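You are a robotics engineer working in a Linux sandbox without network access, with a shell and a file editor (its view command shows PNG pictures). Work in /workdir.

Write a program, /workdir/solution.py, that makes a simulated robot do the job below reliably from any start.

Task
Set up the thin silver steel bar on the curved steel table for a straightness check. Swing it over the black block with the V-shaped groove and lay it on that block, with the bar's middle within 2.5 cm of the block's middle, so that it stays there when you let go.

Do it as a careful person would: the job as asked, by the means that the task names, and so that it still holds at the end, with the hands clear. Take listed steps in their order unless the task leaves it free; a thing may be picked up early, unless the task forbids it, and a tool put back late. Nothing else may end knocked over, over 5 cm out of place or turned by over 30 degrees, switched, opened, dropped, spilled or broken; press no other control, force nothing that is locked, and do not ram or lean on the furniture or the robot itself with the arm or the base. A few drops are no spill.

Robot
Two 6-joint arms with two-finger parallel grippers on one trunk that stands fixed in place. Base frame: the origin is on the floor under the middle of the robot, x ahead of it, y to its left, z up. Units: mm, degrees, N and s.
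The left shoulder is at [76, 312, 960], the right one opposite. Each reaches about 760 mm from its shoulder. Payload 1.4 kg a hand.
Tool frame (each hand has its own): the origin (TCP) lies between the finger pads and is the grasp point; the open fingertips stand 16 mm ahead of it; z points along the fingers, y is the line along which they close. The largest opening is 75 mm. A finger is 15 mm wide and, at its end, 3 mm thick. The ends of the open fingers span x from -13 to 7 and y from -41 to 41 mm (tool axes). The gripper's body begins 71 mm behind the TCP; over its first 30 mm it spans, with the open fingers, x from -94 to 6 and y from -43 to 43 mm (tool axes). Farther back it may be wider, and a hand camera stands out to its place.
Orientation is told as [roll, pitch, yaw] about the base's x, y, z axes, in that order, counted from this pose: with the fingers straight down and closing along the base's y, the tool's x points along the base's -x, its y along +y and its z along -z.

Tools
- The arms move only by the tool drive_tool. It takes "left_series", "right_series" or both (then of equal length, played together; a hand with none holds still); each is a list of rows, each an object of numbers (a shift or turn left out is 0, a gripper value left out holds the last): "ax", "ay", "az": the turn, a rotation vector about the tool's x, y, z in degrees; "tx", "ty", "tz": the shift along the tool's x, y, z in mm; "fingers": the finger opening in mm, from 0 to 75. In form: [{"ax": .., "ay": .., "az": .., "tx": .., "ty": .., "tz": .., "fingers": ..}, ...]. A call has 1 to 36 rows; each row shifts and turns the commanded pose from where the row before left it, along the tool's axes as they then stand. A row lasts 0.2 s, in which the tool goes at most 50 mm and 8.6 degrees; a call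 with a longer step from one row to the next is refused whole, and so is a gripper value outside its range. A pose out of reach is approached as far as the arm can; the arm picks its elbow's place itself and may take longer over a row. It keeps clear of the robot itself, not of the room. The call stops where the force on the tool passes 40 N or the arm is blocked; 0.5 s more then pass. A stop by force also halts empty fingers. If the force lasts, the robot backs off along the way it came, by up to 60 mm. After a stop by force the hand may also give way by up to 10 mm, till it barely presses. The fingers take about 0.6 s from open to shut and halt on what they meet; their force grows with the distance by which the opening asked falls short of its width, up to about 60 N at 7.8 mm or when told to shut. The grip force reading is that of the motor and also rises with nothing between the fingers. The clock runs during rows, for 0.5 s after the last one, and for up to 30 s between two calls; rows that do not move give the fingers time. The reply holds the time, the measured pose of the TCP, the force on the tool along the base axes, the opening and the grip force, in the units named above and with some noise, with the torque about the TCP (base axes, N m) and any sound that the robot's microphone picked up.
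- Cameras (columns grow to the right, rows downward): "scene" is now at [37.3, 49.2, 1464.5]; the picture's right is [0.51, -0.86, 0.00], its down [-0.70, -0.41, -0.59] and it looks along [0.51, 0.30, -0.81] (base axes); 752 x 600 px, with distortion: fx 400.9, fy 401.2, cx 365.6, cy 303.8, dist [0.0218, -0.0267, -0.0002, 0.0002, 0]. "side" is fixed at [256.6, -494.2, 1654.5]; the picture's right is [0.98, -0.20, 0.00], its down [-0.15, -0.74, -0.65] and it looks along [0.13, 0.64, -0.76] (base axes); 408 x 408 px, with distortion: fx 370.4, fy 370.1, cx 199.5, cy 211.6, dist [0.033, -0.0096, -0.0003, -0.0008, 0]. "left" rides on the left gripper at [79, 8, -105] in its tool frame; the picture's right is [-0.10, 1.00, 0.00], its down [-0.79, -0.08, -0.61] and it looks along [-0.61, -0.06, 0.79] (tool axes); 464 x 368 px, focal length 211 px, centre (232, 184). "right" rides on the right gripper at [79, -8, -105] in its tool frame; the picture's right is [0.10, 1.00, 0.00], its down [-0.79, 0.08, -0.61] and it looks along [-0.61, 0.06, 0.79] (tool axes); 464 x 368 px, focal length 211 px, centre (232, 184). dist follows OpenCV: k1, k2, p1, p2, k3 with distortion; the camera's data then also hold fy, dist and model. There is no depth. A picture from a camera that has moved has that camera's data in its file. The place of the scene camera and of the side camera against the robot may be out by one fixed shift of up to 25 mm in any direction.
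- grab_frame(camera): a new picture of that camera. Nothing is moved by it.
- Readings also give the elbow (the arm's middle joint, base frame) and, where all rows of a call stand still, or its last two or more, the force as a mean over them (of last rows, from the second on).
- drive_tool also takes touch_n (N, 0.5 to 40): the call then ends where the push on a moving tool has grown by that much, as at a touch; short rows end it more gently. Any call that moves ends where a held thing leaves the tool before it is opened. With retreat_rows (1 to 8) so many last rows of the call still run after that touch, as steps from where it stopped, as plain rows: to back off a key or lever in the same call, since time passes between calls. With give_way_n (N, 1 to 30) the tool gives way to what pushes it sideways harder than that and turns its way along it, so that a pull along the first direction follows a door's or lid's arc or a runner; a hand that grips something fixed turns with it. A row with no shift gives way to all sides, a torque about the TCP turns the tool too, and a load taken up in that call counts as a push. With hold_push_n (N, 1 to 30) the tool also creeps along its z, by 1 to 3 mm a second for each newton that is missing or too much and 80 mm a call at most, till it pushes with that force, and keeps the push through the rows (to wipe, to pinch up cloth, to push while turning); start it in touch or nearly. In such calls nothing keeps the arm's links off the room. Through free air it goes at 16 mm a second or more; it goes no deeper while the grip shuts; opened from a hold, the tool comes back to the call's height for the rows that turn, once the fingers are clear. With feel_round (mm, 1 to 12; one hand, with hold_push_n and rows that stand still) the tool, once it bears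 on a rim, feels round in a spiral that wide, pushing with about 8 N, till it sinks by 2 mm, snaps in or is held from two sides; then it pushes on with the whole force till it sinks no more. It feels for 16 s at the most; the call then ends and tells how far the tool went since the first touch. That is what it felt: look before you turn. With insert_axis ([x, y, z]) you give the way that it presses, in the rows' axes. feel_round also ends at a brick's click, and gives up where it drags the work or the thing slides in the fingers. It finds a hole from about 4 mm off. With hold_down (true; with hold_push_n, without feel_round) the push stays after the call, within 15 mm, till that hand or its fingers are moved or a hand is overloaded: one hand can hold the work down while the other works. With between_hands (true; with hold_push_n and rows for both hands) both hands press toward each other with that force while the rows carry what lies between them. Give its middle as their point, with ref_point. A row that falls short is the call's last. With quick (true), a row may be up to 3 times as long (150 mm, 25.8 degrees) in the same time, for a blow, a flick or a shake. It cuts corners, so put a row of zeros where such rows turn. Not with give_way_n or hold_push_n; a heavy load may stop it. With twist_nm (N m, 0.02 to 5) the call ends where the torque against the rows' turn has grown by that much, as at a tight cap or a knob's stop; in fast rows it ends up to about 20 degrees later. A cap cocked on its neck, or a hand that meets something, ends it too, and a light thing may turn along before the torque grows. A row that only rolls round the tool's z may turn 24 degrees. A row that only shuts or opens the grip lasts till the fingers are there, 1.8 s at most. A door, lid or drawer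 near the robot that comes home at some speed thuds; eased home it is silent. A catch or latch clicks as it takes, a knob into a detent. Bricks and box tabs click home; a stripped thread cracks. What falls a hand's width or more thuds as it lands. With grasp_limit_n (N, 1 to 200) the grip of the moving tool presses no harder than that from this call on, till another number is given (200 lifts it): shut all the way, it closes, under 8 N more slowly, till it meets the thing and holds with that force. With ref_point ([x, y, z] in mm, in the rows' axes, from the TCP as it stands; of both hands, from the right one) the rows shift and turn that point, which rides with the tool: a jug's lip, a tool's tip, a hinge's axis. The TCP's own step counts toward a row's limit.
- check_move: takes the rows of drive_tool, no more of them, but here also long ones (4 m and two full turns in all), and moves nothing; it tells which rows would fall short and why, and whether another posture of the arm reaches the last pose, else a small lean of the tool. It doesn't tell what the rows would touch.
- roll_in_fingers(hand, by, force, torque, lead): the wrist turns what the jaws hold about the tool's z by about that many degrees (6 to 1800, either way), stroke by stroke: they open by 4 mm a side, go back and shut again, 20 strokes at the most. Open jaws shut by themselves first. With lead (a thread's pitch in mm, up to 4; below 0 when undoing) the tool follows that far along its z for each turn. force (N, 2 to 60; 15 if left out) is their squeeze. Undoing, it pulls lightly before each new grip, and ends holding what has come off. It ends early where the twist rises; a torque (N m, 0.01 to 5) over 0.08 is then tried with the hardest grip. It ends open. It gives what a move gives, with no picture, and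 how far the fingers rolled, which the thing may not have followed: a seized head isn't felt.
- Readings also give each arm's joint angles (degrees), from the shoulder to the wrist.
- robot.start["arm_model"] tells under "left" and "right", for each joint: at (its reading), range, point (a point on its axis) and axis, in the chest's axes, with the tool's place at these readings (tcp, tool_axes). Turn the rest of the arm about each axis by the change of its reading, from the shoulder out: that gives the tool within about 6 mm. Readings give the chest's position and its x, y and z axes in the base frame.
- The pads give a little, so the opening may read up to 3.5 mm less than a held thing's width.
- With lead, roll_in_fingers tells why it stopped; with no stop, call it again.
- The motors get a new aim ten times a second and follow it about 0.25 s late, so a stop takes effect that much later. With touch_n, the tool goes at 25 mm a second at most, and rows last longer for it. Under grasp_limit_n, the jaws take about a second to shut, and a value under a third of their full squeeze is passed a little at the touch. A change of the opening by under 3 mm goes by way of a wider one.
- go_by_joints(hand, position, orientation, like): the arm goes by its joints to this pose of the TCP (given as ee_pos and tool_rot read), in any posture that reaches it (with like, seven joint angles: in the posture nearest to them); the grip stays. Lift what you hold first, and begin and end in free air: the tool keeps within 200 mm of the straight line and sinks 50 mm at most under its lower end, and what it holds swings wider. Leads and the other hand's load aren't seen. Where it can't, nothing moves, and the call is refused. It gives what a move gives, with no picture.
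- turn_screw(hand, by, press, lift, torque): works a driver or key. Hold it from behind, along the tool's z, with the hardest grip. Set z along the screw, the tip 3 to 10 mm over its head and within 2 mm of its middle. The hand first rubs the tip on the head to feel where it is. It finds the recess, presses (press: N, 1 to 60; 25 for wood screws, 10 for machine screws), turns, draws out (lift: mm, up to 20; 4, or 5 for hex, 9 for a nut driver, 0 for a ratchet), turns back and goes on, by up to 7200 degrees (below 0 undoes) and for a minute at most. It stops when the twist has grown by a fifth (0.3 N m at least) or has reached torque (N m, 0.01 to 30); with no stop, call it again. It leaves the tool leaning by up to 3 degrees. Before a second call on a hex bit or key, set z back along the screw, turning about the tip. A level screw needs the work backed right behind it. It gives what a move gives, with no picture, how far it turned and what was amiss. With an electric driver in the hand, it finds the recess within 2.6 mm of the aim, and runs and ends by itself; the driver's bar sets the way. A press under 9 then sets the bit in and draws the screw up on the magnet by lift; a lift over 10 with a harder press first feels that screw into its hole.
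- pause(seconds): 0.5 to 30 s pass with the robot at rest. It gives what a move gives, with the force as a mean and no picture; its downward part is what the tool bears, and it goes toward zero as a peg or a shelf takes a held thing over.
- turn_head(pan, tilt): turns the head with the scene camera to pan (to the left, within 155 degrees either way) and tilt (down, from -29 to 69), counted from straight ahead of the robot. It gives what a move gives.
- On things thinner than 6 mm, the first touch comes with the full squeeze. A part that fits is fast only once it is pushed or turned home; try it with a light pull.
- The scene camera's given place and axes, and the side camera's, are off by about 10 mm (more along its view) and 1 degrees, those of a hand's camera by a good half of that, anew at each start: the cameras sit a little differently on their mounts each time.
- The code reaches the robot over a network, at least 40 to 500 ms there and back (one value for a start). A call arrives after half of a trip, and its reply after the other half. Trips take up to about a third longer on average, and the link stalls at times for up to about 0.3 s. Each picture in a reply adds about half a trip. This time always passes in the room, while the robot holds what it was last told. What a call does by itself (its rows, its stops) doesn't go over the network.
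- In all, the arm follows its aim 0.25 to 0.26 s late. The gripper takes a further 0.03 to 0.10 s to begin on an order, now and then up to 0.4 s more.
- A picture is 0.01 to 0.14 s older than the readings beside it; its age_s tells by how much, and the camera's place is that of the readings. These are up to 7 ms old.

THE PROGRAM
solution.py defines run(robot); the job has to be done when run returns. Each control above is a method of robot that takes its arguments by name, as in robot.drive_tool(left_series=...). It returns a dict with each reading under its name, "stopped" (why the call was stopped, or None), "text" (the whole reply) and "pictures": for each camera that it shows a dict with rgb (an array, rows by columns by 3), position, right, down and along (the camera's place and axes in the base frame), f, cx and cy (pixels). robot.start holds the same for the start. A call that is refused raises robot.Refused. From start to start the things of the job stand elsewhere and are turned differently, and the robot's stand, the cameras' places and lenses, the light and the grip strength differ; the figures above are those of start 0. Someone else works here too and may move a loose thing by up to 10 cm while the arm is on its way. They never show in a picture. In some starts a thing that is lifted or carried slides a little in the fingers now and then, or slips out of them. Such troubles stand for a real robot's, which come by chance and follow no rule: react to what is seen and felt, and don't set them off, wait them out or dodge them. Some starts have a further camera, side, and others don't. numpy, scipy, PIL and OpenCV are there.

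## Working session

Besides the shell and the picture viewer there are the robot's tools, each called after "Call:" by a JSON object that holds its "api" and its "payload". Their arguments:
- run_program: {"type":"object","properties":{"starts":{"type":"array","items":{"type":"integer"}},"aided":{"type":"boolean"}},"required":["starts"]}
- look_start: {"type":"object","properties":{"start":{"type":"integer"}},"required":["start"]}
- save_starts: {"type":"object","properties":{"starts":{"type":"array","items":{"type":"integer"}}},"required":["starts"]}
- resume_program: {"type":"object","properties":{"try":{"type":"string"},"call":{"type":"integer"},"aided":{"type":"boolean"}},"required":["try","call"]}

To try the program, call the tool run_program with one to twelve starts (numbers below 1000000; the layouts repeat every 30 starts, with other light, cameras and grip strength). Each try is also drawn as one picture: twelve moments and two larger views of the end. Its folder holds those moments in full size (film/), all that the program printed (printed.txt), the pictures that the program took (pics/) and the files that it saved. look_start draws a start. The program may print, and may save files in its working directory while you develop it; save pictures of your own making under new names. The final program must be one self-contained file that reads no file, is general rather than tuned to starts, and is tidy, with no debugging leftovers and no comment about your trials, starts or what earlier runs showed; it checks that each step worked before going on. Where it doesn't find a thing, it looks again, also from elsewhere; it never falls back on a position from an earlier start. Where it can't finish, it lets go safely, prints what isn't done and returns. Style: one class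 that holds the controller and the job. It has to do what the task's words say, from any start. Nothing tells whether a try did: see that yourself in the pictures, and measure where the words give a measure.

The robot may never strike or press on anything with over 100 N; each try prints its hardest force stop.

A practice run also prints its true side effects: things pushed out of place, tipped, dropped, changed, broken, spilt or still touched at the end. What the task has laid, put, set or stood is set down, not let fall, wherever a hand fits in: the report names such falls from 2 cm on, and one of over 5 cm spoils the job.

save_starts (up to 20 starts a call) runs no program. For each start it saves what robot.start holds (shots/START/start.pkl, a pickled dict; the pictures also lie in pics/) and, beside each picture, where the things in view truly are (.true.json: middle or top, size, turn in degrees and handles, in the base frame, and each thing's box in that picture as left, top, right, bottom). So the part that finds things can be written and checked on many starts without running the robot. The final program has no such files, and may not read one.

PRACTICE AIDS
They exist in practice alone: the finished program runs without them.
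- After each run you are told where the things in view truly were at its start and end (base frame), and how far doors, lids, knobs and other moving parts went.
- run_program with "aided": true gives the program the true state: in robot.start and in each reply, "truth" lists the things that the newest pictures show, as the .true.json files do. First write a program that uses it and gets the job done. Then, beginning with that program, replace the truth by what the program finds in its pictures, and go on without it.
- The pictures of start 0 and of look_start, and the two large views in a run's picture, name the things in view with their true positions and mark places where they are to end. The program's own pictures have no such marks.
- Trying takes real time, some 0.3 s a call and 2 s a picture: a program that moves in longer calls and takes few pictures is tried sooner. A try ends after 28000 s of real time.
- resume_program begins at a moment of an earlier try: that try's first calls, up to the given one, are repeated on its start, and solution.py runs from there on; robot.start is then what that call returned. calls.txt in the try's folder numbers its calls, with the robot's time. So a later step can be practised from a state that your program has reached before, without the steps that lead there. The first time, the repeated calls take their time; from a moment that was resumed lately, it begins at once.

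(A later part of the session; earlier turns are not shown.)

```bash
cd /workdir; python3 dev/summ.py 011 | cut -c1-300; for s in 73 74 91; do echo "=========== $s"; awk '/FAULT/{f=1} f' runs/011_start$s/trace.txt | grep -E "VIEW|< pick|plan_grasp \(|< press|fit joint|< follow_block|< bar_is_laid|< lay|> put_back|STOP|FAULT" | cut -c1-130 | head -62; done
```

```text
011_start64 off -6 z983 plan30,-0.3,42 -lay plan18,-0.3,42 -press plan30,-0.3,42 -seat_bar | ('[3 -2 -4]', '[-2.4 2.9 0.0]') [-2 2 17] [-2 -1 12] ('[12 -0 -7]', '26')
011_start68 off -2 z981 plan25,-2.4,42 -lay plan25,-2.4,42 -press plan25,-2.4,42 | ('[1 -2 10]', '[4.3 1.1 0.0]') [-4 1 26] [-2 3 6] ('[1 -0 4]', '-29')
011_start71 off +4 z983 plan25,-11.,42 -lay plan25,-23.,42 | ('[-9 -0 12]', '[0.0 -3.1 0.0]') [-0 -2 30] [4 -0 12] ('[-24 -0 13]', '24')
011_start73 off +14 z951 plan25,-7.2,42 SLIP -pick plan25,-7.2,42 -lay plan30,4.76,42 -press -pick plan30,-7.2,28 -press -pick plan34,-7.2,42 -press SLIP plan30,-43.,42 SLIP -seat_bar -lay | ('[-4 2 9]', '[0.2 1.8 0.0]') 
011_start74 off -76 z972 plan25,-6.4,42 SLIP -pick plan25,-6.4,42 SLIP -pick plan25,-6.4,42 SLIP -pick plan25,-6.4,42 SLIP -pick plan25,-6.4,42 -lay plan18,-6.4,42 -press | ('[-3 -4 9]', '[-1.9 8.5 0.0]') 
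011_start76 off -5 z983 plan30,-8.4,42 -lay plan30,-32.,42 | ('[-5 -3 13]', '[1.6 -2.4 0.0]') [-5 1 37] [-0 3 2] ('[-31 0 24]', '26')
011_start77 off -3 z980 plan25,-3.3,42 SLIP -pick plan25,-3.3,42 -lay plan18,-3.3,42 -press plan25,-3.3,42 | ('[-0 -3 2]', '[0.8 2.1 0.0]') [-4 -3 27] [-1 -5 10] ('[1 -0 3]', '23')
011_start78 off -0 z982 plan25,0,42 -lay plan30,-36,28 plan25,0,42 | ('[15 3 -6]', '[-1.3 2.4 0.0]') [-3 -3 29] [-1 -3 11] ('[13 0 -4]', '24')
011_start79 off +2 z983 plan25,-4.5,42 -pick plan25,-4.5,42 -lay plan25,-16.,42 -press plan25,-4.5,42 | ('[-2 -1 5]', '[-0.9 2.1 0.0]') [-5 -0 35] [2 0 10] ('[1 0 2]', '23')
011_start91 off +911 z9 plan38,-19.,42 -lay plan38,-19.,42 -bar_is_laid -find_bar | ('[-4 3 9]', '[0.6 -1.6 0.0]') [-2 -4 23] [3 -2 5] ('[-2 -0 8]', '36')
=========== 73
    FAULT side -20 yaw 9
    > put_back
  < lay False 
    VIEW 12 left call 41 t None | T bar [535 211 977] 39 79 block [504 176 969] 47
    VIEW 13 left call 43 t None | T bar [535 211 977] 39 79 block [504 176 969] 47
    VIEW 14 left call 45 t None | T bar [535 211 977] 39 79 block [504 176 969] 47
      fit joint (14, 14, 14, 0, 12, 14) 0.49 [533 209 1003] yaw 55 pitch 4 moved [-6 9 12] 10.0s
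      fit joint (14, 14, 14, 0, 12, 14) 0.44 [540 198 993] yaw -134 pitch 6 moved [6 4 1] 6.4s
  < plan_grasp (array([1., 1., 0.]), 30, np.float64(4.767340708633658), 42) 
      VIEW 15 left call 48 t None | T bar [535 211 977] 39 79 block [504 176 969] 47
      VIEW 16 left call 50 t None | T bar [535 211 977] 39 79 block [504 176 969] 47
      VIEW 17 left call 52 t None | T bar [535 211 977] 39 79 block [504 176 969] 47
      < press False [533 216 1005][4 -1 1]
  < pick False 
    VIEW 18 left call 60 t None | T bar [535 211 977] 39 79 block [504 176 969] 47
    VIEW 19 left call 62 t None | T bar [535 211 977] 39 79 block [504 176 969] 47
    VIEW 20 left call 64 t None | T bar [535 211 977] 39 79 block [504 176 969] 47
      fit joint (14, 14, 14, 0, 12, 14) 0.62 [556 198 977] yaw 45 pitch -10 moved [-1 -9 -6] 4.1s
      fit joint (14, 14, 14, 0, 12, 14) 0.57 [546 198 985] yaw -132 pitch 8 moved [7 1 2] 9.2s
  < plan_grasp (array([ 1.,  1., -0.]), 30, np.float64(-7.232659291366342), 28) 
      VIEW 21 left call 67 t None | T bar [535 211 977] 39 79 block [504 176 969] 47
      VIEW 22 left call 69 t None | T bar [535 211 977] 39 79 block [504 176 969] 47
      VIEW 23 left call 71 t None | T bar [535 211 977] 39 79 block [504 176 969] 47
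      < press True [559 193 984][8 -2 4]
      < press False [556 194 979][-1 0 -2]
  < pick False 
    VIEW 24 left call 82 t None | T bar [544 225 972] 56 105 block [504 176 969] 47
    VIEW 25 left call 84 t None | T bar [544 225 972] 56 105 block [504 176 969] 47
    VIEW 26 left call 86 t None | T bar [544 225 972] 56 105 block [504 176 969] 47
      fit joint (14, 14, 14, 0, 12, 14) 0.76 [550 219 979] yaw 55 pitch -9 moved [-6 4 2] 3.0s
      fit joint (14, 14, 14, 0, 12, 14) 0.68 [558 223 975] yaw -123 pitch 4 moved [-2 1 -2] 4.0s
  < plan_grasp (array([ 1.,  1., -0.]), 34, np.float64(-7.232659291366342), 42) 
      VIEW 27 left call 89 t None | T bar [544 225 972] 56 105 block [504 176 969] 47
      VIEW 28 left call 92 t None | T bar [544 225 972] 56 105 block [504 176 969] 47
      VIEW 29 left call 94 t None | T bar [544 225 972] 56 105 block [504 176 969] 47
      < press False [542 215 983][5 -2 2]
    VIEW 30 left call 98 t None | T bar [546 223 972] 55 107 block [504 176 969] 47
  < pick True held [-12 -0 7] pitch 35 gap 10.2
  > put_back
      !! STOP drive_tool stopped in row 12 (left hand): the held thing left the tool; the commanded pose is now the measured one
    VIEW 31 left call 103 t None | T bar [510 252 951] 7 177 block [504 176 969] 47
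    VIEW 32 left call 105 t None | T bar [510 252 951] 7 177 block [504 176 969] 47
    VIEW 33 left call 107 t None | T bar [510 252 951] 7 177 block [504 176 969] 47
  < plan_grasp (array([1., 0., 0.]), 30, np.float64(-43.23265929136634), 42) 
      VIEW 34 left call 110 t None | T bar [510 252 951] 7 177 block [504 176 969] 47
      VIEW 35 left call 112 t None | T bar [510 252 951] 7 177 block [504 176 969] 47
      VIEW 36 left call 114 t None | T bar [510 252 951] 7 177 block [504 176 969] 47
      < press True [465 248 965][-1 0 5]
      < press True [466 248 965][2 -0 6]
    VIEW 37 left call 122 t None | T bar [511 254 951] 5 177 block [504 176 969] 47
  < pick True held [-37 0 21] pitch 26 gap 10.0
      !! STOP drive_tool stopped in row 13 (left hand): the held thing left the tool; the commanded pose is now the measured one
    > put_back
  < lay False 
=========== 74
    FAULT side -37 yaw 18
    > put_back
  < lay False 
    VIEW 27 left call 91 t None | T bar [496 172 972] -21 15 block [570 151 969] 178
    VIEW 28 left call 93 t None | T bar [496 172 972] -21 15 block [570 151 969] 178
    VIEW 29 left call 95 t None | T bar [496 172 972] -21 15 block [570 151 969] 178
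      fit joint (14, 14, 14, 0, 12, 14) 0.93 [498 160 991] yaw -24 pitch 18 moved [-4 -21 32] 3.6s
      fit joint (14, 14, 14, 0, 12, 14) 0.95 [496 159 992] yaw 157 pitch -20 moved [7 23 33] 3.0s
  < plan_grasp (array([ 1., -0.,  0.]), 18, np.float64(-6.4833441788794), 42) 
      VIEW 30 left call 98 t None | T bar [496 172 972] -21 15 block [570 151 969] 178
      VIEW 31 left call 100 t None | T bar [496 172 972] -21 15 block [570 151 969] 178
      VIEW 32 left call 102 t None | T bar [496 172 972] -21 15 block [570 151 969] 178
      < press False [495 159 995][-0 -0 2]
    VIEW 33 left call 108 t None | T bar [496 172 972] -22 15 block [570 151 969] 178
  < pick True held [-1 0 1] pitch 17 gap 10.0
  > put_back
    < press True [567 397 973][-1 -1 2]
=========== 91
    FAULT side 15 yaw 35
    > put_back
  < lay False 
    VIEW 7 left call 26 t None | T bar [559 157 954] 41 11 block [621 105 969] -11
    VIEW 8 left call 28 t None | T bar [559 157 954] 41 11 block [621 105 969] -11
    VIEW 9 left call 30 t None | T bar [559 157 954] 41 11 block [621 105 969] -11
      fit joint (14, 14, 14, 0, 12, 14) 0.98 [566 152 936] yaw 43 pitch 1 moved [0 2 1] 7.6s
      fit joint (14, 14, 14, 0, 12, 14) 0.93 [563 156 942] yaw -140 pitch -1 moved [-1 -6 7] 5.4s
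  < plan_grasp (array([1., 1., 0.]), 38, np.float64(-19.372590113497704), 42) 
      VIEW 10 left call 33 t None | T bar [559 157 954] 41 11 block [621 105 969] -11
      VIEW 11 left call 35 t None | T bar [559 157 954] 41 11 block [621 105 969] -11
      VIEW 12 left call 37 t None | T bar [559 157 954] 41 11 block [621 105 969] -11
      < press True [553 154 951][4 -3 6]
      < press True [548 158 951][-4 0 4]
    VIEW 13 left call 44 t None | T bar [555 162 954] 40 1 block [621 105 969] -11
  < pick True held [-10 -0 7] pitch 36 gap 10.1
        VIEW 14 left call 48 t None | T bar [595 119 1050] -10 10 block [621 105 969] -11
      < follow_block True held [-7 -0 9] pitch 38 gap 10.1 err [-32 8 71]
        VIEW 15 left call 50 t None | T bar [623 110 1008] -11 9 block [621 105 969] -11
      < follow_block True held [-2 -0 7] pitch 36 gap 10.1 err [-7 6 25]
        VIEW 16 left call 52 t None | T bar [624 100 1001] -12 18 block [621 105 969] -11
      < follow_block True held [-2 -0 7] pitch 36 gap 10.1 err [-3 -5 18]
        VIEW 17 left call 54 t None | T bar [624 100 1007] -12 19 block [621 105 969] -11
      < follow_block True held [-2 -0 9] pitch 36 gap 10.1 err [-2 -4 23]
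      < press True [621 106 980][7 -2 5]
        VIEW 18 left call 57 t None | T bar [630 102 989] -11 19 block [621 105 969] -11
      < follow_block True held [-2 -0 8] pitch 36 gap 10.0 err [3 -2 5]
  < lay True 
    VIEW 19 left call 63 t None | T bar [1502 -138 9] -11 0 block [621 105 969] -11
    VIEW 20 left call 65 t None | T bar [1502 -138 9] -11 0 block [621 105 969] -11
  < bar_is_laid False 
    VIEW 21 left call 67 t None | T bar [1502 -138 9] -11 0 block [621 105 969] -11
    VIEW 22 left call 69 t None | T bar [1502 -138 9] -11 0 block [621 105 969] -11
    VIEW 23 left call 71 t None | T bar [1502 -138 9] -11 0 block [621 105 969] -11
    VIEW 24 scene call 72 t None | T bar [1502 -138 9] -11 0 block [621 105 969] -11
    VIEW 25 side call 73 t None | T bar [1502 -138 9] -11 0 block [621 105 969] -11
    VIEW 26 scene call 76 t None | T bar [1502 -138 9] -11 0 block [621 105 969] -11
    VIEW 27 scene call 79 t None | T bar [1502 -138 9] -11 0 block [621 105 969] -11
    VIEW 28 scene call 82 t None | T bar [1502 -138 9] -11 0 block [621 105 969] -11
    VIEW 29 left call 85 t None | T bar [1502 -138 9] -11 0 block [621 105 969] -11
    VIEW 30 left call 87 t None | T bar [1502 -138 9] -11 0 block [621 105 969] -11
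    VIEW 31 left call 89 t None | T bar [1502 -138 9] -11 0 block [621 105 969] -11
    VIEW 32 left call 91 t None | T bar [1502 -138 9] -11 0 block [621 105 969] -11
    VIEW 33 left call 93 t None | T bar [1502 -138 9] -11 0 block [621 105 969] -11
    VIEW 34 left call 95 t None | T bar [1502 -138 9] -11 0 block [621 105 969] -11
    VIEW 35 left call 97 t None | T bar [1502 -138 9] -11 0 block [621 105 969] -11
    VIEW 36 left call 99 t None | T bar [1502 -138 9] -11 0 block [621 105 969] -11
    VIEW 37 left call 101 t None | T bar [1502 -138 9] -11 0 block [621 105 969] -11
    VIEW 38 left call 103 t None | T bar [1502 -138 9] -11 0 block [621 105 969] -11
    VIEW 39 left call 105 t None | T bar [1502 -138 9] -11 0 block [621 105 969] -11
    VIEW 40 left call 107 t None | T bar [1502 -138 9] -11 0 block [621 105 969] -11
    VIEW 41 left call 109 t None | T bar [1502 -138 9] -11 0 block [621 105 969] -11
    VIEW 42 left call 111 t None | T bar [1502 -138 9] -11 0 block [621 105 969] -11
    VIEW 43 left call 113 t None | T bar [1502 -138 9] -11 0 block [621 105 969] -11
```

```bash
cd /workdir; ls; ls runs | tail -30; wc -l dev/core.py; cat dev/core.py | sed -n 1,330p
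```

```text
dev
pics
runs
shots
solution.py
start0
009_start65
009_start66
009_start67
009_start68
009_start69
009_start70
009_start71
009_start72
010_start64
010_start68
010_start71
010_start73
010_start74
010_start75
010_start76
010_start77
010_start78
010_start79
010_start90
010_start91
011_start64
011_start68
011_start71
011_start73
011_start74
011_start76
011_start77
011_start78
011_start79
011_start91
866 dev/core.py
"""Lays the steel bar in the groove of the vee block, with the left arm.

Both things are found by matching their outlines in the pictures: roughly with the scene camera,
then closely with the hand camera, which steers every approach. Lengths are in mm, angles in degrees.
"""
from collections import namedtuple
from functools import partial
from itertools import product
from types import SimpleNamespace

import cv2
import numpy as np
from scipy.optimize import least_squares
from scipy.spatial.transform import Rotation

Pose = namedtuple("Pose", "point frame score", defaults=[0.0])

UP = np.array([0.0, 0.0, 1.0])
TOOL_DOWN = np.diag([-1.0, 1.0, -1.0])
PINCH = np.array([0.0, 0.0, 8.0])  # where the bar sits between the pads, in tool axes
TABLE = Pose(np.array([520.0, 200.0, 945.0]), np.eye(3))  # middle of the area that is searched
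BAR_HEIGHT = 8.0  # of its axis over the table
SEAT_HEIGHT = 35.0  # of the bar's axis over the table when it lies in the groove
SOCKET_BIAS = 3.0  # the socket end is the heavy one, so it is laid a little nearer to the block
PRESS_DRIFT = 3.0  # a leaning hand creeps forward as it bears down
ALLOWED_OFFSET = 20.0
BAR_SEEN, BLOCK_SEEN, FINGERS_SEEN = 0.42, 0.42, 0.4  # least match scores
BAR_LIKELY, BAR_SURE = 0.6, 0.8  # strict scores
BLOCK_KEPT = 0.3  # enough for a block that is just where it was last seen
APPROACH = (42, 75), (25, 42), (12, 24)  # where the hand stops to look: back and up from the grasp
SWINGS = (0, 60, -60)  # of the hand camera around a place that it looks at
BLURS = (8, 5, 3, 2, 1.4, 1)
ATTEMPTS = 10

# How far a pose may be missed: along, across, up, roll, pitch, yaw.
LOOSE = (2, 2, 0.5, 10, 6, 6)
AT_BAR = (0.5, 0.5, 0.5, 5, 1, 1)
AT_BLOCK = (2, 0.5, 0.5, 12, 3, 2)
IN_HAND = (9, 1.2, 2, 0, 3.5, 0.7)


def unit(vectors):
    return vectors / (np.linalg.norm(vectors, axis=-1, keepdims=True) + 1e-9)


def toward(direction, way):
    """The direction or its opposite, whichever points that way."""
    return direction if direction @ way > 0 else -direction


def distance(pose, other):
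    return np.linalg.norm(pose.point - other.point)


def best(poses):
    return max(poses, key=lambda pose: pose.score)


def turn(vector):
    return cv2.Rodrigues(np.radians(np.asarray(vector, float)))[0]


def turn_vector(matrix):
    return Rotation.from_matrix(matrix).as_rotvec(degrees=True)


def frame_along(direction):
    """Axes with x along the direction and y level."""
    ahead, left = unit(direction), unit(np.cross(UP, direction))
    return np.column_stack([ahead, left, np.cross(ahead, left)])


def level_frame(direction):
    return frame_along(direction * [1, 1, 0])


def leaning_tool(direction, lean):
    """Tool axes that straddle a bar of this direction, the fingers leaning forward along it."""
    return frame_along(direction) @ turn([0, -lean, 0]) @ TOOL_DOWN


def both_ways(bar):
    return bar, bar._replace(frame=bar.frame @ turn(180 * UP))


def soft(value, scale):
    return value / (np.abs(value) + scale)


def block_edges():
    """Points on the block's edges, with the normals of the upright face and the other face there."""
    edges = []
    for x, y in product((-1, 1), repeat=2):
        end = (x, 0, 0)
        edges += [((30 * x, 0, 0), (30 * x, 45 * y, 0), end, -UP, 4),
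                  ((30 * x, 45 * y, 48), (30 * x, 35 * y, 48), end, UP, 2),
                  ((30 * x, 35 * y, 48), (30 * x, 3 * y, 30), end, (0, -0.49 * y, 0.87), 5),
                  ((30 * x, 45 * y, 0), (30 * x, 45 * y, 15), end, (0, y, 0), 2),
                  ((30 * x, 45 * y, 26), (30 * x, 45 * y, 48), end, (0, y, 0), 3),
                  ((0, 45 * y, 48), (30 * x, 45 * y, 48), (0, y, 0), UP, 4),
                  ((0, 45 * y, 0), (30 * x, 45 * y, 0), (0, y, 0), -UP, 3)]
    rows = [(np.add(a, np.subtract(b, a) * (k + 0.5) / count) - SEAT_HEIGHT * UP, upright, other)
            for a, b, upright, other, count in edges for k in range(count)]
    return np.float32(rows).transpose(1, 0, 2)


def finger_edges(gap):
    """Points and directions of the fingers' outline as the hand camera sees it, in tool axes."""
    lines = [((4.8, 2.5, 15), (6, 6.8, -13)), ((6, 6.8, -13), (6, 21.3, -48)), ((4.8, 0.6, 16), (4.8, 1.8, 16)),
             ((3.9, 0, 15), (-8, 0, 14.6)), ((-8, 0, 14.6), (-43.7, 0, -40))]
    rows = []
    for line, side in product(lines, (-1, 1)):
        a, b = (np.array(line) + [0, gap / 2, 0]) * [1, side, 1]
        rows += [(a + (b - a) * (k + 0.5) / 6, b - a) for k in range(6)]
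    return np.float32(rows).transpose(1, 0, 2)


class Job:
    def __init__(self, robot):
        self.robot = robot
        self.reading = robot.start
        self.random = np.random.default_rng(0)
        self.edges = block_edges()

        model = robot.start["arm_model"]["left"]
        chest = np.array(robot.start["chest position"])
        self.joints = [k for k, (low, high) in enumerate(model["range"]) if high > low]
        self.rest_angles, limits, pivots, self.axes = (
            np.array(model[key], float)[self.joints] for key in ("at", "range", "point", "axis"))
        self.pivots = pivots + chest
        self.rest = Pose(np.array(model["tcp"]) + chest, np.array(model["tool_axes"]).T)
        # The margins keep the elbow well bent and the wrist off its end stop.
        self.low = limits[:, 0] + [8, 8, 38, 6, 10, 8]
        self.high = limits[:, 1] - [8, 8, 15, 13, 10, 8]

        self.camera_shift = np.zeros(3)  # of the hand camera from its given place, in tool axes
        self.arm_tilt = np.zeros(3)  # true tool axes against the read ones, in the arm's plane
        self.block = None  # x runs along the groove, the origin is the bar's seat
        self.bar = None  # x points to the socket end
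        self.held = None  # the bar in tool axes, from the pinch
        self.home = None  # where the bar was first taken from, x pointing the way that the hand leaned
        self.missed = []  # grasp points that gave no hold

    # ---- Pictures ----

    def view(self, camera="left"):
        """Takes a picture and prepares the maps that the matching needs."""
        picture = self.robot.grab_frame(camera=camera)["pictures"][camera]
        view = SimpleNamespace(
            focal=picture["f"], centre=np.float32([picture["cx"], picture["cy"]]) - 0.5,
            point=np.array(picture["position"]),
            frame=np.column_stack([picture["right"], picture["down"], picture["along"]]))
        rgb = picture["rgb"].astype(np.float32)
        if "dist" in picture:
            lens = np.array([[view.focal, 0, view.centre[0]], [0, view.focal, view.centre[1]], [0, 0, 1]])
            rgb = cv2.undistort(rgb, lens, np.array(picture["dist"]))
        shade = np.log(rgb.mean(2) + 12)
        view.shade = {blur: cv2.GaussianBlur(shade, (0, 0), 0.6 * blur) for blur in BLURS}
        view.slope = {}
        for blur in BLURS:
            smooth = cv2.GaussianBlur(shade, (0, 0), blur) * (0.31 * blur)
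            view.slope[blur] = np.dstack([cv2.Sobel(smooth, -1, 1, 0), cv2.Sobel(smooth, -1, 0, 1)])
        colour = np.log(cv2.GaussianBlur(rgb, (0, 0), 1.2) + 25)
        view.tint = np.clip(4 * (np.ptp(colour, axis=2) - 0.28), 0, 1)
        detail = soft((view.slope[1] ** 2).sum(2), 0.01)
        view.clutter = np.maximum(cv2.GaussianBlur(detail, (0, 0), 1.5), view.tint)
        if camera == "left":
            self.correct_hand_view(view)
        return view

    def correct_hand_view(self, view):
        """Places the hand camera by the fingertips in its picture and by the arm's known tilt."""
        pinch, tool, _ = self.hand()
        tilt = self.tilt_at(pinch)
        view.point, view.frame = pinch + tilt @ (view.point - pinch), tilt @ view.frame
        if not self.camera_shift.any():
            nominal = Pose(pinch - tool @ PINCH, tool)
            fingers = self.fit(view, self.finger_score, nominal, (8, 5, 8, 0, 0, 0), 3, count=3000)
            if fingers.score > FINGERS_SEEN:
                self.camera_shift = (nominal.point - fingers.point) @ tool
        view.point = view.point + tool @ self.camera_shift

    @staticmethod
    def pixels(view, points):
        return view.focal * points[..., :2] / np.maximum(points[..., 2:], 10) + view.centre

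    @staticmethod
    def sample(image, pixels):
        return cv2.remap(image, pixels.astype(np.float32), None, cv2.INTER_LINEAR)

    def edge(self, view, pixels, normal, blur):
        """The strength of the picture's slope at these pixels, and its cosine to the normal."""
        slope = self.sample(view.slope[blur], pixels)
        strength = np.hypot(slope[..., 0], slope[..., 1]) + 1e-6
        return strength, (slope[..., 0] * normal[..., 0] + slope[..., 1] * normal[..., 1]) / strength

    # ---- Match scores, for many poses at once, given in the camera's axes ----

    def finger_score(self, view, point, frame, blur):
        places, directions = (part @ frame[0].T for part in finger_edges(self.gap()))
        places = places + point[:, None]
        normal = unit(np.cross(places, directions)[..., :2])
        strength, cosine = self.edge(view, self.pixels(view, places), normal, blur)
        return (cosine ** 4 * soft(strength, 0.15)).mean(1)

    def block_score(self, view, point, frame, blur):
        """Visible edges must show; the upright faces must be the darker side of theirs."""
        places, upright, other = self.edges
        to_camera = frame.transpose(0, 2, 1)
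        eye = -(point[:, None] @ frame) - places
        sees_upright, sees_other = (eye * upright).sum(2) > 0, (eye * other).sum(2) > 0
        corner = other[:, 2] == 0
        seen = np.where(corner, sees_upright ^ sees_other, sees_upright | sees_other)
        dark = sees_upright | corner
        places = places @ to_camera + point[:, None]
        line = np.cross(places, np.cross(upright, other) @ to_camera)
        outward = np.sign((np.where(sees_upright[..., None], other, upright) @ to_camera * line).sum(2))
        strength, cosine = self.edge(view, self.pixels(view, places), unit(line[..., :2]), blur)
        match = np.where(dark, (outward * cosine) ** 3 * soft(strength, 0.15),
                         0.7 * np.abs(cosine) ** 3 * soft(strength, 0.06))
        return (match * seen).sum(1) / np.maximum(seen.sum(1), 1)

    def bar_score(self, view, point, frame, blur, plain=0.0, strict=False, hidden_row=np.inf):
        """The bar is an uncoloured rod with a bright streak, a square end and a socket.

        plain weighs how bare its surroundings must be; strict tells it from the mere edge of a thing;
        from hidden_row on the fingers cover its sides.
        """
        stations = np.float32(np.r_[np.linspace(-72, 72, 24), -96, -87, 87, 96])
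        radius = np.float32(np.interp(stations, [42, 51], [5.4, 9]))[:, None]
        ahead = frame[:, None, :, 0]
        side = unit(np.cross(point[:, None], ahead))
        facing = np.cross(side, ahead)
        axis = point[:, None] + stations[:, None] * ahead
        across = unit(side[..., :2])
        lengthwise = across[..., ::-1] * np.float32([1, -1])

        def surface(sideways, outward):
            return self.pixels(view, axis + radius * (sideways * side + outward * facing))

        def side_edge(pixels):
            strength, cosine = self.edge(view, pixels, across, blur)
            return np.square(cosine * cosine) * soft(strength, 0.08)

        def cross_edge(pixels, unseen=0.35):
            strength, cosine = self.edge(view, pixels, lengthwise, blur)
            return np.where(pixels[..., 1] < 3, unseen, cosine * cosine * soft(strength, 0.1)).mean(1)

        def spot(station, outward, sideways=(0,)):
            offset = np.float32(sideways)[:, None] * side + station * ahead + outward * facing
            return self.pixels(view, point[:, None] + offset)

        shade = partial(self.sample, view.shade[blur])
        margin = across * (1 + 2 * blur)
        top = surface(0, 1)
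        outline = (side_edge(surface(1, 0)) + side_edge(surface(-1, 0))) / 2
        halo = np.minimum(side_edge(surface(1.5, 0) + margin), side_edge(surface(-1.5, 0) - margin))
        core = np.max([shade(surface(sideways, 0.9)) for sideways in (-0.35, 0, 0.35)], 0)
        flanks = shade(surface(0.8, 0.5)), shade(surface(-0.8, 0.5))
        streak = soft(core - 0.7 * np.maximum(*flanks) - 0.3 * np.minimum(*flanks), 0.2)
        streak[:, :2] = np.maximum(streak, outline)[:, :2]
        rod = 0.55 * outline + 0.45 * streak
        hidden = top[..., 1] > hidden_row
        body = (np.where(hidden, 0.25 + 0.15 * streak, rod - 0.3 * halo) - self.sample(view.tint, top))[:, :24]
        body = np.where(top[:, :24, 1] < 3, 0.9 * body[:, 6:18].mean(1, keepdims=True), body)
        beyond = np.maximum(rod * ~hidden, 0)[:, 24:].mean(1)
        nearness = 1 / np.maximum(axis[:, :24, 2], 20)

        glint = shade(spot(57, 8, (-2, 0, 2))).max(1) - shade(spot(75, 13, (-2, 0, 2))).max(1)
        ends = (1 + hidden[:, 23]) * soft(glint, 0.6) - 2 * cross_edge(top[:, 3:18], unseen=0)
        for station, size in (-75, 5), (-62, 5), (75, 8):
            ends += cross_edge(spot(station, size, (-size / 2, 0, size / 2)))
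        for station, size in (-75, 5), (75, 8):
            face_seen = station * ((point[:, None] * ahead).sum(2)[:, 0] + station) < 0
            ends += 0.5 * face_seen * cross_edge(spot(station, -size, (-size / 2, 0, size / 2)))

        score = (0.75 * (body * nearness).sum(1) / nearness.sum(1) + 0.25 * body.reshape(-1, 6, 4).mean(2).min(1)
                 + 0.1 * ends - 0.5 * beyond)
        if plain:
            left, right = (self.pixels(view, axis[:, ::2] + 24 * k * side) + 3 * k * across for k in (1, -1))
            clutter = self.sample(view.clutter, left) + self.sample(view.clutter, right)
            score -= 0.3 * plain * (clutter + soft((shade(left) - shade(right)) ** 2, 0.25)).mean(1)
        if strict:
            step = shade(surface(2, 0) + margin) - shade(surface(-2, 0) - margin)
            score += 0.5 * (soft(core - np.maximum(*flanks), 0.2) - soft(step ** 2, 0.25))[:, :24].mean(1)
            score -= np.maximum(70 - np.linalg.norm(top[:, 0] - top[:, 23], axis=1), 0) / 30  # seen end on
        return score

    # ---- Finding things ----

    def fit(self, view, score, guess, spread, first_blur, count=12000, trials=None):
        """The pose that scores best within about twice the spread (x, y, z, roll, pitch, yaw) of the guess."""
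        spread = np.array(spread, float)

        def place(offsets):
            turns = Rotation.from_euler("xyz", offsets[:, 3:], degrees=True).as_matrix()
            return guess.point + offsets[:, :3] @ guess.frame.T, guess.frame @ turns

        def rate(offsets, blur):
            point, frame = place(offsets)
            match = score(view, np.float32((point - view.point) @ view.frame), np.float32(view.frame.T @ frame), blur)
            return match - 0.01 * ((offsets / (spread + 1e-6)) ** 2).sum(1)

        if trials is None:
            trials = self.random.uniform(-2, 2, (count, 6)) * spread
        blurs = [blur for blur in BLURS if blur <= first_blur] + [1] * 4
        for blur, keep, reach in zip(blurs, np.geomspace(300, 12, len(blurs)), np.geomspace(0.9, 0.1, len(blurs))):
            scores = np.concatenate([rate(part, blur) for part in np.array_split(trials, len(trials) // 4000 + 1)])
            best = trials[np.argsort(-scores)[:int(keep)]]
            parent, one, another = best[self.random.integers(len(best), size=(3, 600 + 12 * len(best)))]
            jitter = self.random.normal(size=parent.shape) * np.minimum(spread, reach * (1 + blur))
            jitter[::2] = 0.3 * jitter[::2] + 0.5 * (one - another)[::2]
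            trials = np.vstack([best, parent + jitter])
        point, frame = place(best[:1])
        return Pose(point[0], frame[0], scores.max())

    def streak_trials(self, view, middle, spread, count=20000):
        """Bar poses, as offsets from the middle, laid along the bright streaks of the picture."""
        ridges, angles = [], []
        for blur in (2, 5):
            xx, yy, xy = (cv2.Sobel(view.shade[blur], -1, *order) * 0.09 * blur ** 2
                          for order in ((2, 0), (0, 2), (1, 1)))
            uneven = np.hypot((xx - yy) / 2, xy)
            ridges.append(np.minimum(uneven - (xx + yy) / 2, 2 * uneven) * (1 - view.tint))
            angles.append(np.arctan2(2 * xy, xx - yy) / 2)
        pixels = np.indices(view.tint.shape)[::-1].reshape(2, -1).T
        angle = np.where(ridges[0] > ridges[1], *angles).ravel()

        def on_plane(pixels, height):
            rays = np.c_[(pixels - view.centre) / view.focal, np.ones(len(pixels))] @ view.frame.T
```

```bash
cd /workdir; sed -n 330,620p dev/core.py
```

```text
            rays = np.c_[(pixels - view.centre) / view.focal, np.ones(len(pixels))] @ view.frame.T
            reach = (middle[2] + height - view.point[2]) / np.minimum(rays[:, 2], -1e-3)
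            return view.point + rays * reach[:, None] - middle

        inside = (np.abs(on_plane(pixels, 0))[:, :2] < 2 * np.array(spread[:2]) + 40).all(1)
        weight = np.clip(np.maximum(*ridges).ravel() - 0.01, 0, 0.12).astype(float) ** 2 * inside + 1e-12
        chosen = self.random.choice(len(weight), count, p=weight / weight.sum())
        height, pitch = self.random.uniform(-2, 2, (2, count)) * [[spread[2]], [spread[4]]]
        point = on_plane(pixels[chosen], height)
        further = on_plane(pixels[chosen] + np.c_[np.cos(angle[chosen]), np.sin(angle[chosen])], height)
        ahead = unit(further - point) * self.random.choice([-1, 1], (count, 1))
        point += ahead * self.random.uniform(-65, 65, (count, 1))
        return np.c_[point, np.zeros(count), pitch, np.degrees(np.arctan2(ahead[:, 1], ahead[:, 0]))]

    def fit_bar(self, view, guess, spread):
        """The bar near the guess, with its socket at either end, or None."""
        bar = best(self.fit(view, partial(self.bar_score, strict=True), pose, spread, 2) for pose in both_ways(guess))
        return bar if bar.score > BAR_LIKELY else None

    def is_cut_off(self, view, bar):
        """Whether the bar's near end lies beyond the top of the hand camera's picture."""
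        ends = bar.point + np.outer([-75, 75], bar.frame[:, 0])
        return self.pixels(view, (ends - view.point) @ view.frame)[:, 1].min() < 8

    def search_bar(self, view, middle, spread, **options):
        """The best match of a bar anywhere around the middle, turned any way."""
        return self.fit(view, partial(self.bar_score, **options), Pose(middle, np.eye(3)), spread, 1.4,
                        trials=self.streak_trials(view, middle, spread))

    def spot_bar(self, view):
        """The bar anywhere on the table, seen from afar, or None."""
        bar = self.search_bar(view, TABLE.point + BAR_HEIGHT * UP, (140, 240, 15, 0, 0, 400), plain=1)
        return bar if bar.score > BAR_SEEN else None

    def fit_block(self, view, guess):
        return self.fit(view, self.block_score, guess, (15, 15, 15, 5, 5, 6), 5)

    def see_block(self, view, guess):
        """Looks for the block near the guess and, if in doubt, all around it; keeps what it finds."""
        block = self.fit_block(view, guess)
        if block.score < BLOCK_SEEN + 0.1:
            block = best([block, self.fit(view, self.block_score, guess, (75, 75, 18, 4, 4, 50), 8, count=60000)])
        if block.score < (BLOCK_KEPT if distance(block, guess) < 20 else BLOCK_SEEN):
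            return False
        self.block = block
        return True

    def see_held_bar(self, view):
        """Measures anew how the bar sits in the fingers."""
        pinch, tool, _ = self.hand()
        tips = self.pixels(view, (pinch + tool @ [5, 0, 8] - view.point) @ view.frame)
        bar = self.fit(view, partial(self.bar_score, hidden_row=tips[1] - 3), self.carried(), IN_HAND, 2)
        if bar.score > BAR_SEEN:
            self.hold(bar)

    def overviews(self):
        """Pictures of the whole table, from ever other places."""
        pan, tilt = self.robot.start["head pan, tilt"]
        yield self.view("scene")
        if "side" in self.robot.start["pictures"]:
            yield self.view("side")
        if self.held is None:
            self.park()
        for swing, nod in (0, -8), (-25, 0), (25, 0):
            self.reading = self.robot.turn_head(pan=pan + swing, tilt=tilt + nod)
            view = self.view("scene")
            self.reading = self.robot.turn_head(pan=pan, tilt=tilt)
            yield view

    def find_block(self):
        """Finds the block from afar and measures it with the hand camera."""
        seat = TABLE._replace(point=TABLE.point + SEAT_HEIGHT * UP)
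        for view in self.overviews():
            guess = self.fit(view, self.block_score, seat, (130, 240, 15, 0, 0, 50), 3, count=70000)
            if guess.score > BLOCK_SEEN:
                self.bar = self.bar or self.spot_bar(view)
                self.look_at(guess.point)
                if self.see_block(self.view(), guess):
                    self.learn_tilt()
                    return True
        return False

    def learn_tilt(self):
        """The block stands level, so the tilt at which it is seen is the error of the arm's readings."""
        pinch = self.hand().point
        righting = turn(np.degrees(np.cross(self.block.frame[:, 2], UP)))
        self.arm_tilt = turn_vector(righting @ self.tilt_at(pinch)) @ self.arm_plane(pinch)
        self.block = Pose(pinch + righting @ (self.block.point - pinch), righting @ self.block.frame)

    def bar_places(self):
        """Where to look for the bar, the likeliest place first."""
        if self.bar is not None:
            yield self.bar.point
        for bar in filter(None, map(self.spot_bar, self.overviews())):
            yield bar.point
        for step in (0, 0, 0), (-100, 120, 0), (-100, -120, 0):
            yield self.block.point + step
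        for step in (0, 0, 0), (-40, 200, 0):
            yield TABLE.point + step

    def look_for_bar(self, place, swing):
        """A picture of the place, with the block and the best match of a bar in it."""
        place = np.r_[place[:2], self.table_level()]
        self.look_at(place, swing)
        view = self.view()
        bars = [self.search_bar(view, place, (100, 100, 10, 0, 3, 400), plain=0.5, strict=True)]
        view.block = self.fit_block(view, self.block)
        if view.block.score > BLOCK_SEEN and np.linalg.norm(place - self.block.point) < 200:
            self.block = view.block
            if self.home is not None:
                bars.append(self.search_bar(view, self.block.point, (45, 45, 12, 0, 12, 400), plain=0.2, strict=True))
        view.bar = best(bar._replace(score=bar.score - 0.2 * self.is_cut_off(view, bar)) for bar in bars)
        return view

    def find_bar(self):
        """Finds the bar with the hand camera, from several sides where in doubt or where it is by the block."""
        for place in self.bar_places():
            views = []
            for swing in SWINGS:
                views.append(self.look_for_bar(place, swing))
                bar = best(view.bar for view in views)
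                if bar.score > BAR_SURE and not self.is_by_block(bar):
                    break
            if bar.score > BAR_LIKELY:
                self.bar = self.triangulate(bar, views) if self.is_by_block(bar) else bar
                return True
        return False

    def triangulate(self, bar, views):
        """The bar as the two best of the pictures show it, each put in register by the block in it."""
        views = [view for view in views if view.block.score > BLOCK_SEEN]
        for view in views:
            twist = self.block.frame @ view.block.frame.T
            view.point, view.frame = self.block.point + twist @ (view.point - view.block.point), twist @ view.frame

        def score(_, point, frame, blur):
            return np.sort([self.bar_score(view, np.float32((point - view.point) @ view.frame),
                                           np.float32(view.frame.T @ frame), blur, strict=True)
                            for view in views], axis=0)[-2:].mean(0)

        if len(views) < 2:
            return bar
        return best(self.fit(Pose(np.zeros(3), np.eye(3)), score, guess, (14, 14, 14, 0, 12, 14), 3, count=20000)
                    for guess in both_ways(bar))

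    def table_level(self):
        """The height of the bar's axis when it lies on the table."""
        return self.block.point[2] - SEAT_HEIGHT + BAR_HEIGHT

    # ---- The arm ----

    def gap(self):
        return self.reading["left_finger_gap"]

    def angles(self):
        return np.array(self.reading["left_joint angles"])[self.joints]

    def arm_plane(self, point):
        return level_frame(point - self.pivots[0])

    def tilt_at(self, point):
        return turn(self.arm_plane(point) @ self.arm_tilt)

    def read_hand(self):
        tool = Rotation.from_euler("xyz", self.reading["left_tool_rot"], degrees=True).as_matrix() @ TOOL_DOWN
        return Pose(np.array(self.reading["left_ee_pos"]) + tool @ PINCH, tool)

    def hand(self):
        """The pinch point, and the tool's axes put right by the arm's tilt."""
        pinch, tool, _ = self.read_hand()
        return Pose(pinch, self.tilt_at(pinch) @ tool)

    def forward(self, angles):
        """The pinch point and the tool's axes at these joint angles."""
        frame, shift = np.eye(3), np.zeros(3)
        for pivot, axis, change in zip(self.pivots, self.axes, angles - self.rest_angles):
            shift = shift + frame @ pivot
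            frame = frame @ turn(axis * change)
            shift = shift - frame @ pivot
        tool = frame @ self.rest.frame
        return frame @ self.rest.point + shift + tool @ PINCH, tool

    def solve(self, point, tool, slack, angles=None):
        """Joint angles that come nearest to a read pose, and the squared miss in units of the slack."""
        heading = level_frame(np.cross(tool[:, 1], UP))
        if angles is None:
            outward = self.arm_plane(point)
            ahead = heading[:, 0] @ outward
            bearing, yaw = np.degrees(np.arctan2([outward[1, 0], ahead[1]], [outward[0, 0], ahead[0]]))
            angles = np.array([-bearing, 30, 70, 60, 90, yaw])

        def miss(angles):
            pinch, frame = self.forward(angles)
            return np.r_[(point - pinch) @ heading, turn_vector(tool @ frame.T) @ heading] / slack

        result = least_squares(miss, np.clip(angles, self.low, self.high), bounds=(self.low, self.high),
                               ftol=1e-3, xtol=1e-4, gtol=1e-3, max_nfev=40)
        return result.x, 2 * result.cost

    def drive(self, rows, **options):
        """Plays the rows and tells whether they ran to their end."""
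        for first in range(0, len(rows), 36):
            self.reading = self.robot.drive_tool(left_series=rows[first:first + 36], **options)
            if self.held is not None and self.gap() < 4:
                self.bar, self.held = self.carried(), None
                return False
            if self.reading["stopped"]:
                return False
        return True

    def path(self, goal, pace):
        """Rows that take the pinch straight to where it is at the goal's joint angles."""
        begin, (pinch, tool, _) = self.angles(), self.read_hand()
        origin, way = pinch, self.forward(goal)[0] - pinch
        count = int(max(np.linalg.norm(way) / pace, np.abs(goal - begin).max() / 5, 1)) + 1
        rows = []
        for share in np.arange(1, count + 1) / count:
            angles = begin + share * (goal - begin)
            angles, _ = self.solve(origin + share * way, self.forward(angles)[1], (0.3, 0.3, 0.3, 5, 5, 2), angles)
            next_pinch, next_tool = self.forward(angles)
            shift = (next_pinch - pinch - (next_tool - tool) @ PINCH) @ tool
            twist = turn_vector(tool.T @ next_tool)
            parts = int(max(np.linalg.norm(shift) / 45, np.linalg.norm(twist) / 8)) + 1
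            for part in range(parts):
                values = np.r_[shift @ turn(twist * part / parts), twist] / parts
                rows.append(dict(zip(("tx", "ty", "tz", "ax", "ay", "az"), values.tolist())))
            pinch, tool = next_pinch, next_tool
        return rows

    def move(self, point, tool, slack=LOOSE, pace=20, tolerance=12):
        """Brings the pinch to the point, making up for sag; False if it was stopped or lost the bar."""
        tool = self.tilt_at(point).T @ tool
        holding = self.held is not None
        for _ in range(3):
            goal = min((self.solve(point, tool, slack, start) for start in (self.angles(), None)),
                       key=lambda solution: round(solution[1]))[0]
            arrived = self.drive(self.path(goal, pace) + [{}] * 3)
            if holding and self.held is None:
                return False
            if arrived and np.linalg.norm(self.forward(goal)[0] - self.hand().point) < tolerance:
                break
            if 69 < self.angles()[3] < goal[3] - 4:  # the wrist has met its end stop early
                self.high[3] = self.angles()[3] - 2
            elif not arrived:
                break
        return arrived

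    def press(self, lowest):
        """Sinks gently until something bears the hand; False if nothing does above the lowest height."""
        while (room := self.hand().point[2] - lowest) > 0:
            pinch, tool, _ = self.hand()
            rows = [{}] * int(np.clip(room / 3.5, 2, 8))
            if not self.drive(rows, hold_push_n=2, insert_axis=(-tool[2]).tolist()):
                break
            if pinch[2] - self.hand().point[2] < 3:
                return True
        return False

    def set_fingers(self, opening):
        self.drive([{"fingers": opening}])

    def rise(self, height=60):
        """Lifts the hand straight up to this height over the bar's seat, if it is lower."""
        pinch, tool, _ = self.hand()
        seat = TABLE.point[2] + SEAT_HEIGHT if self.block is None else self.block.point[2]
        lack = seat + height - pinch[2]
        return lack < 15 or self.move(pinch + lack * UP, tool, (1, 1, 0.5, 10, 4, 3), pace=15, tolerance=15)

    def look_at(self, point, swing=0):
        """Holds the hand camera over the point, looking outward from the robot."""
        self.rise()
        if self.held is None and self.gap() < 70:
            self.set_fingers(75)
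        ahead = turn(swing * UP) @ self.arm_plane(point)[:, 0]
        self.move(point - 70 * ahead + 115 * UP, leaning_tool(ahead, 22), (8, 4, 1, 10, 6, 6), tolerance=30)

    def park(self):
        self.rise()
        point = self.rest.point + 50 * UP
        self.move(point, leaning_tool(self.arm_plane(point)[:, 0], 20), tolerance=30)

    # ---- The job ----

    def hold(self, bar):
        pinch, tool, _ = self.hand()
        ahead = unit(bar.frame[:, 0] @ tool * [1, 0, 1])
        self.held = Pose((bar.point - pinch) @ tool * [1, 0, 1],
                         np.column_stack([ahead, [0, 1, 0], np.cross(ahead, [0, 1, 0])]))

    def carried(self):
        pinch, tool, _ = self.hand()
```

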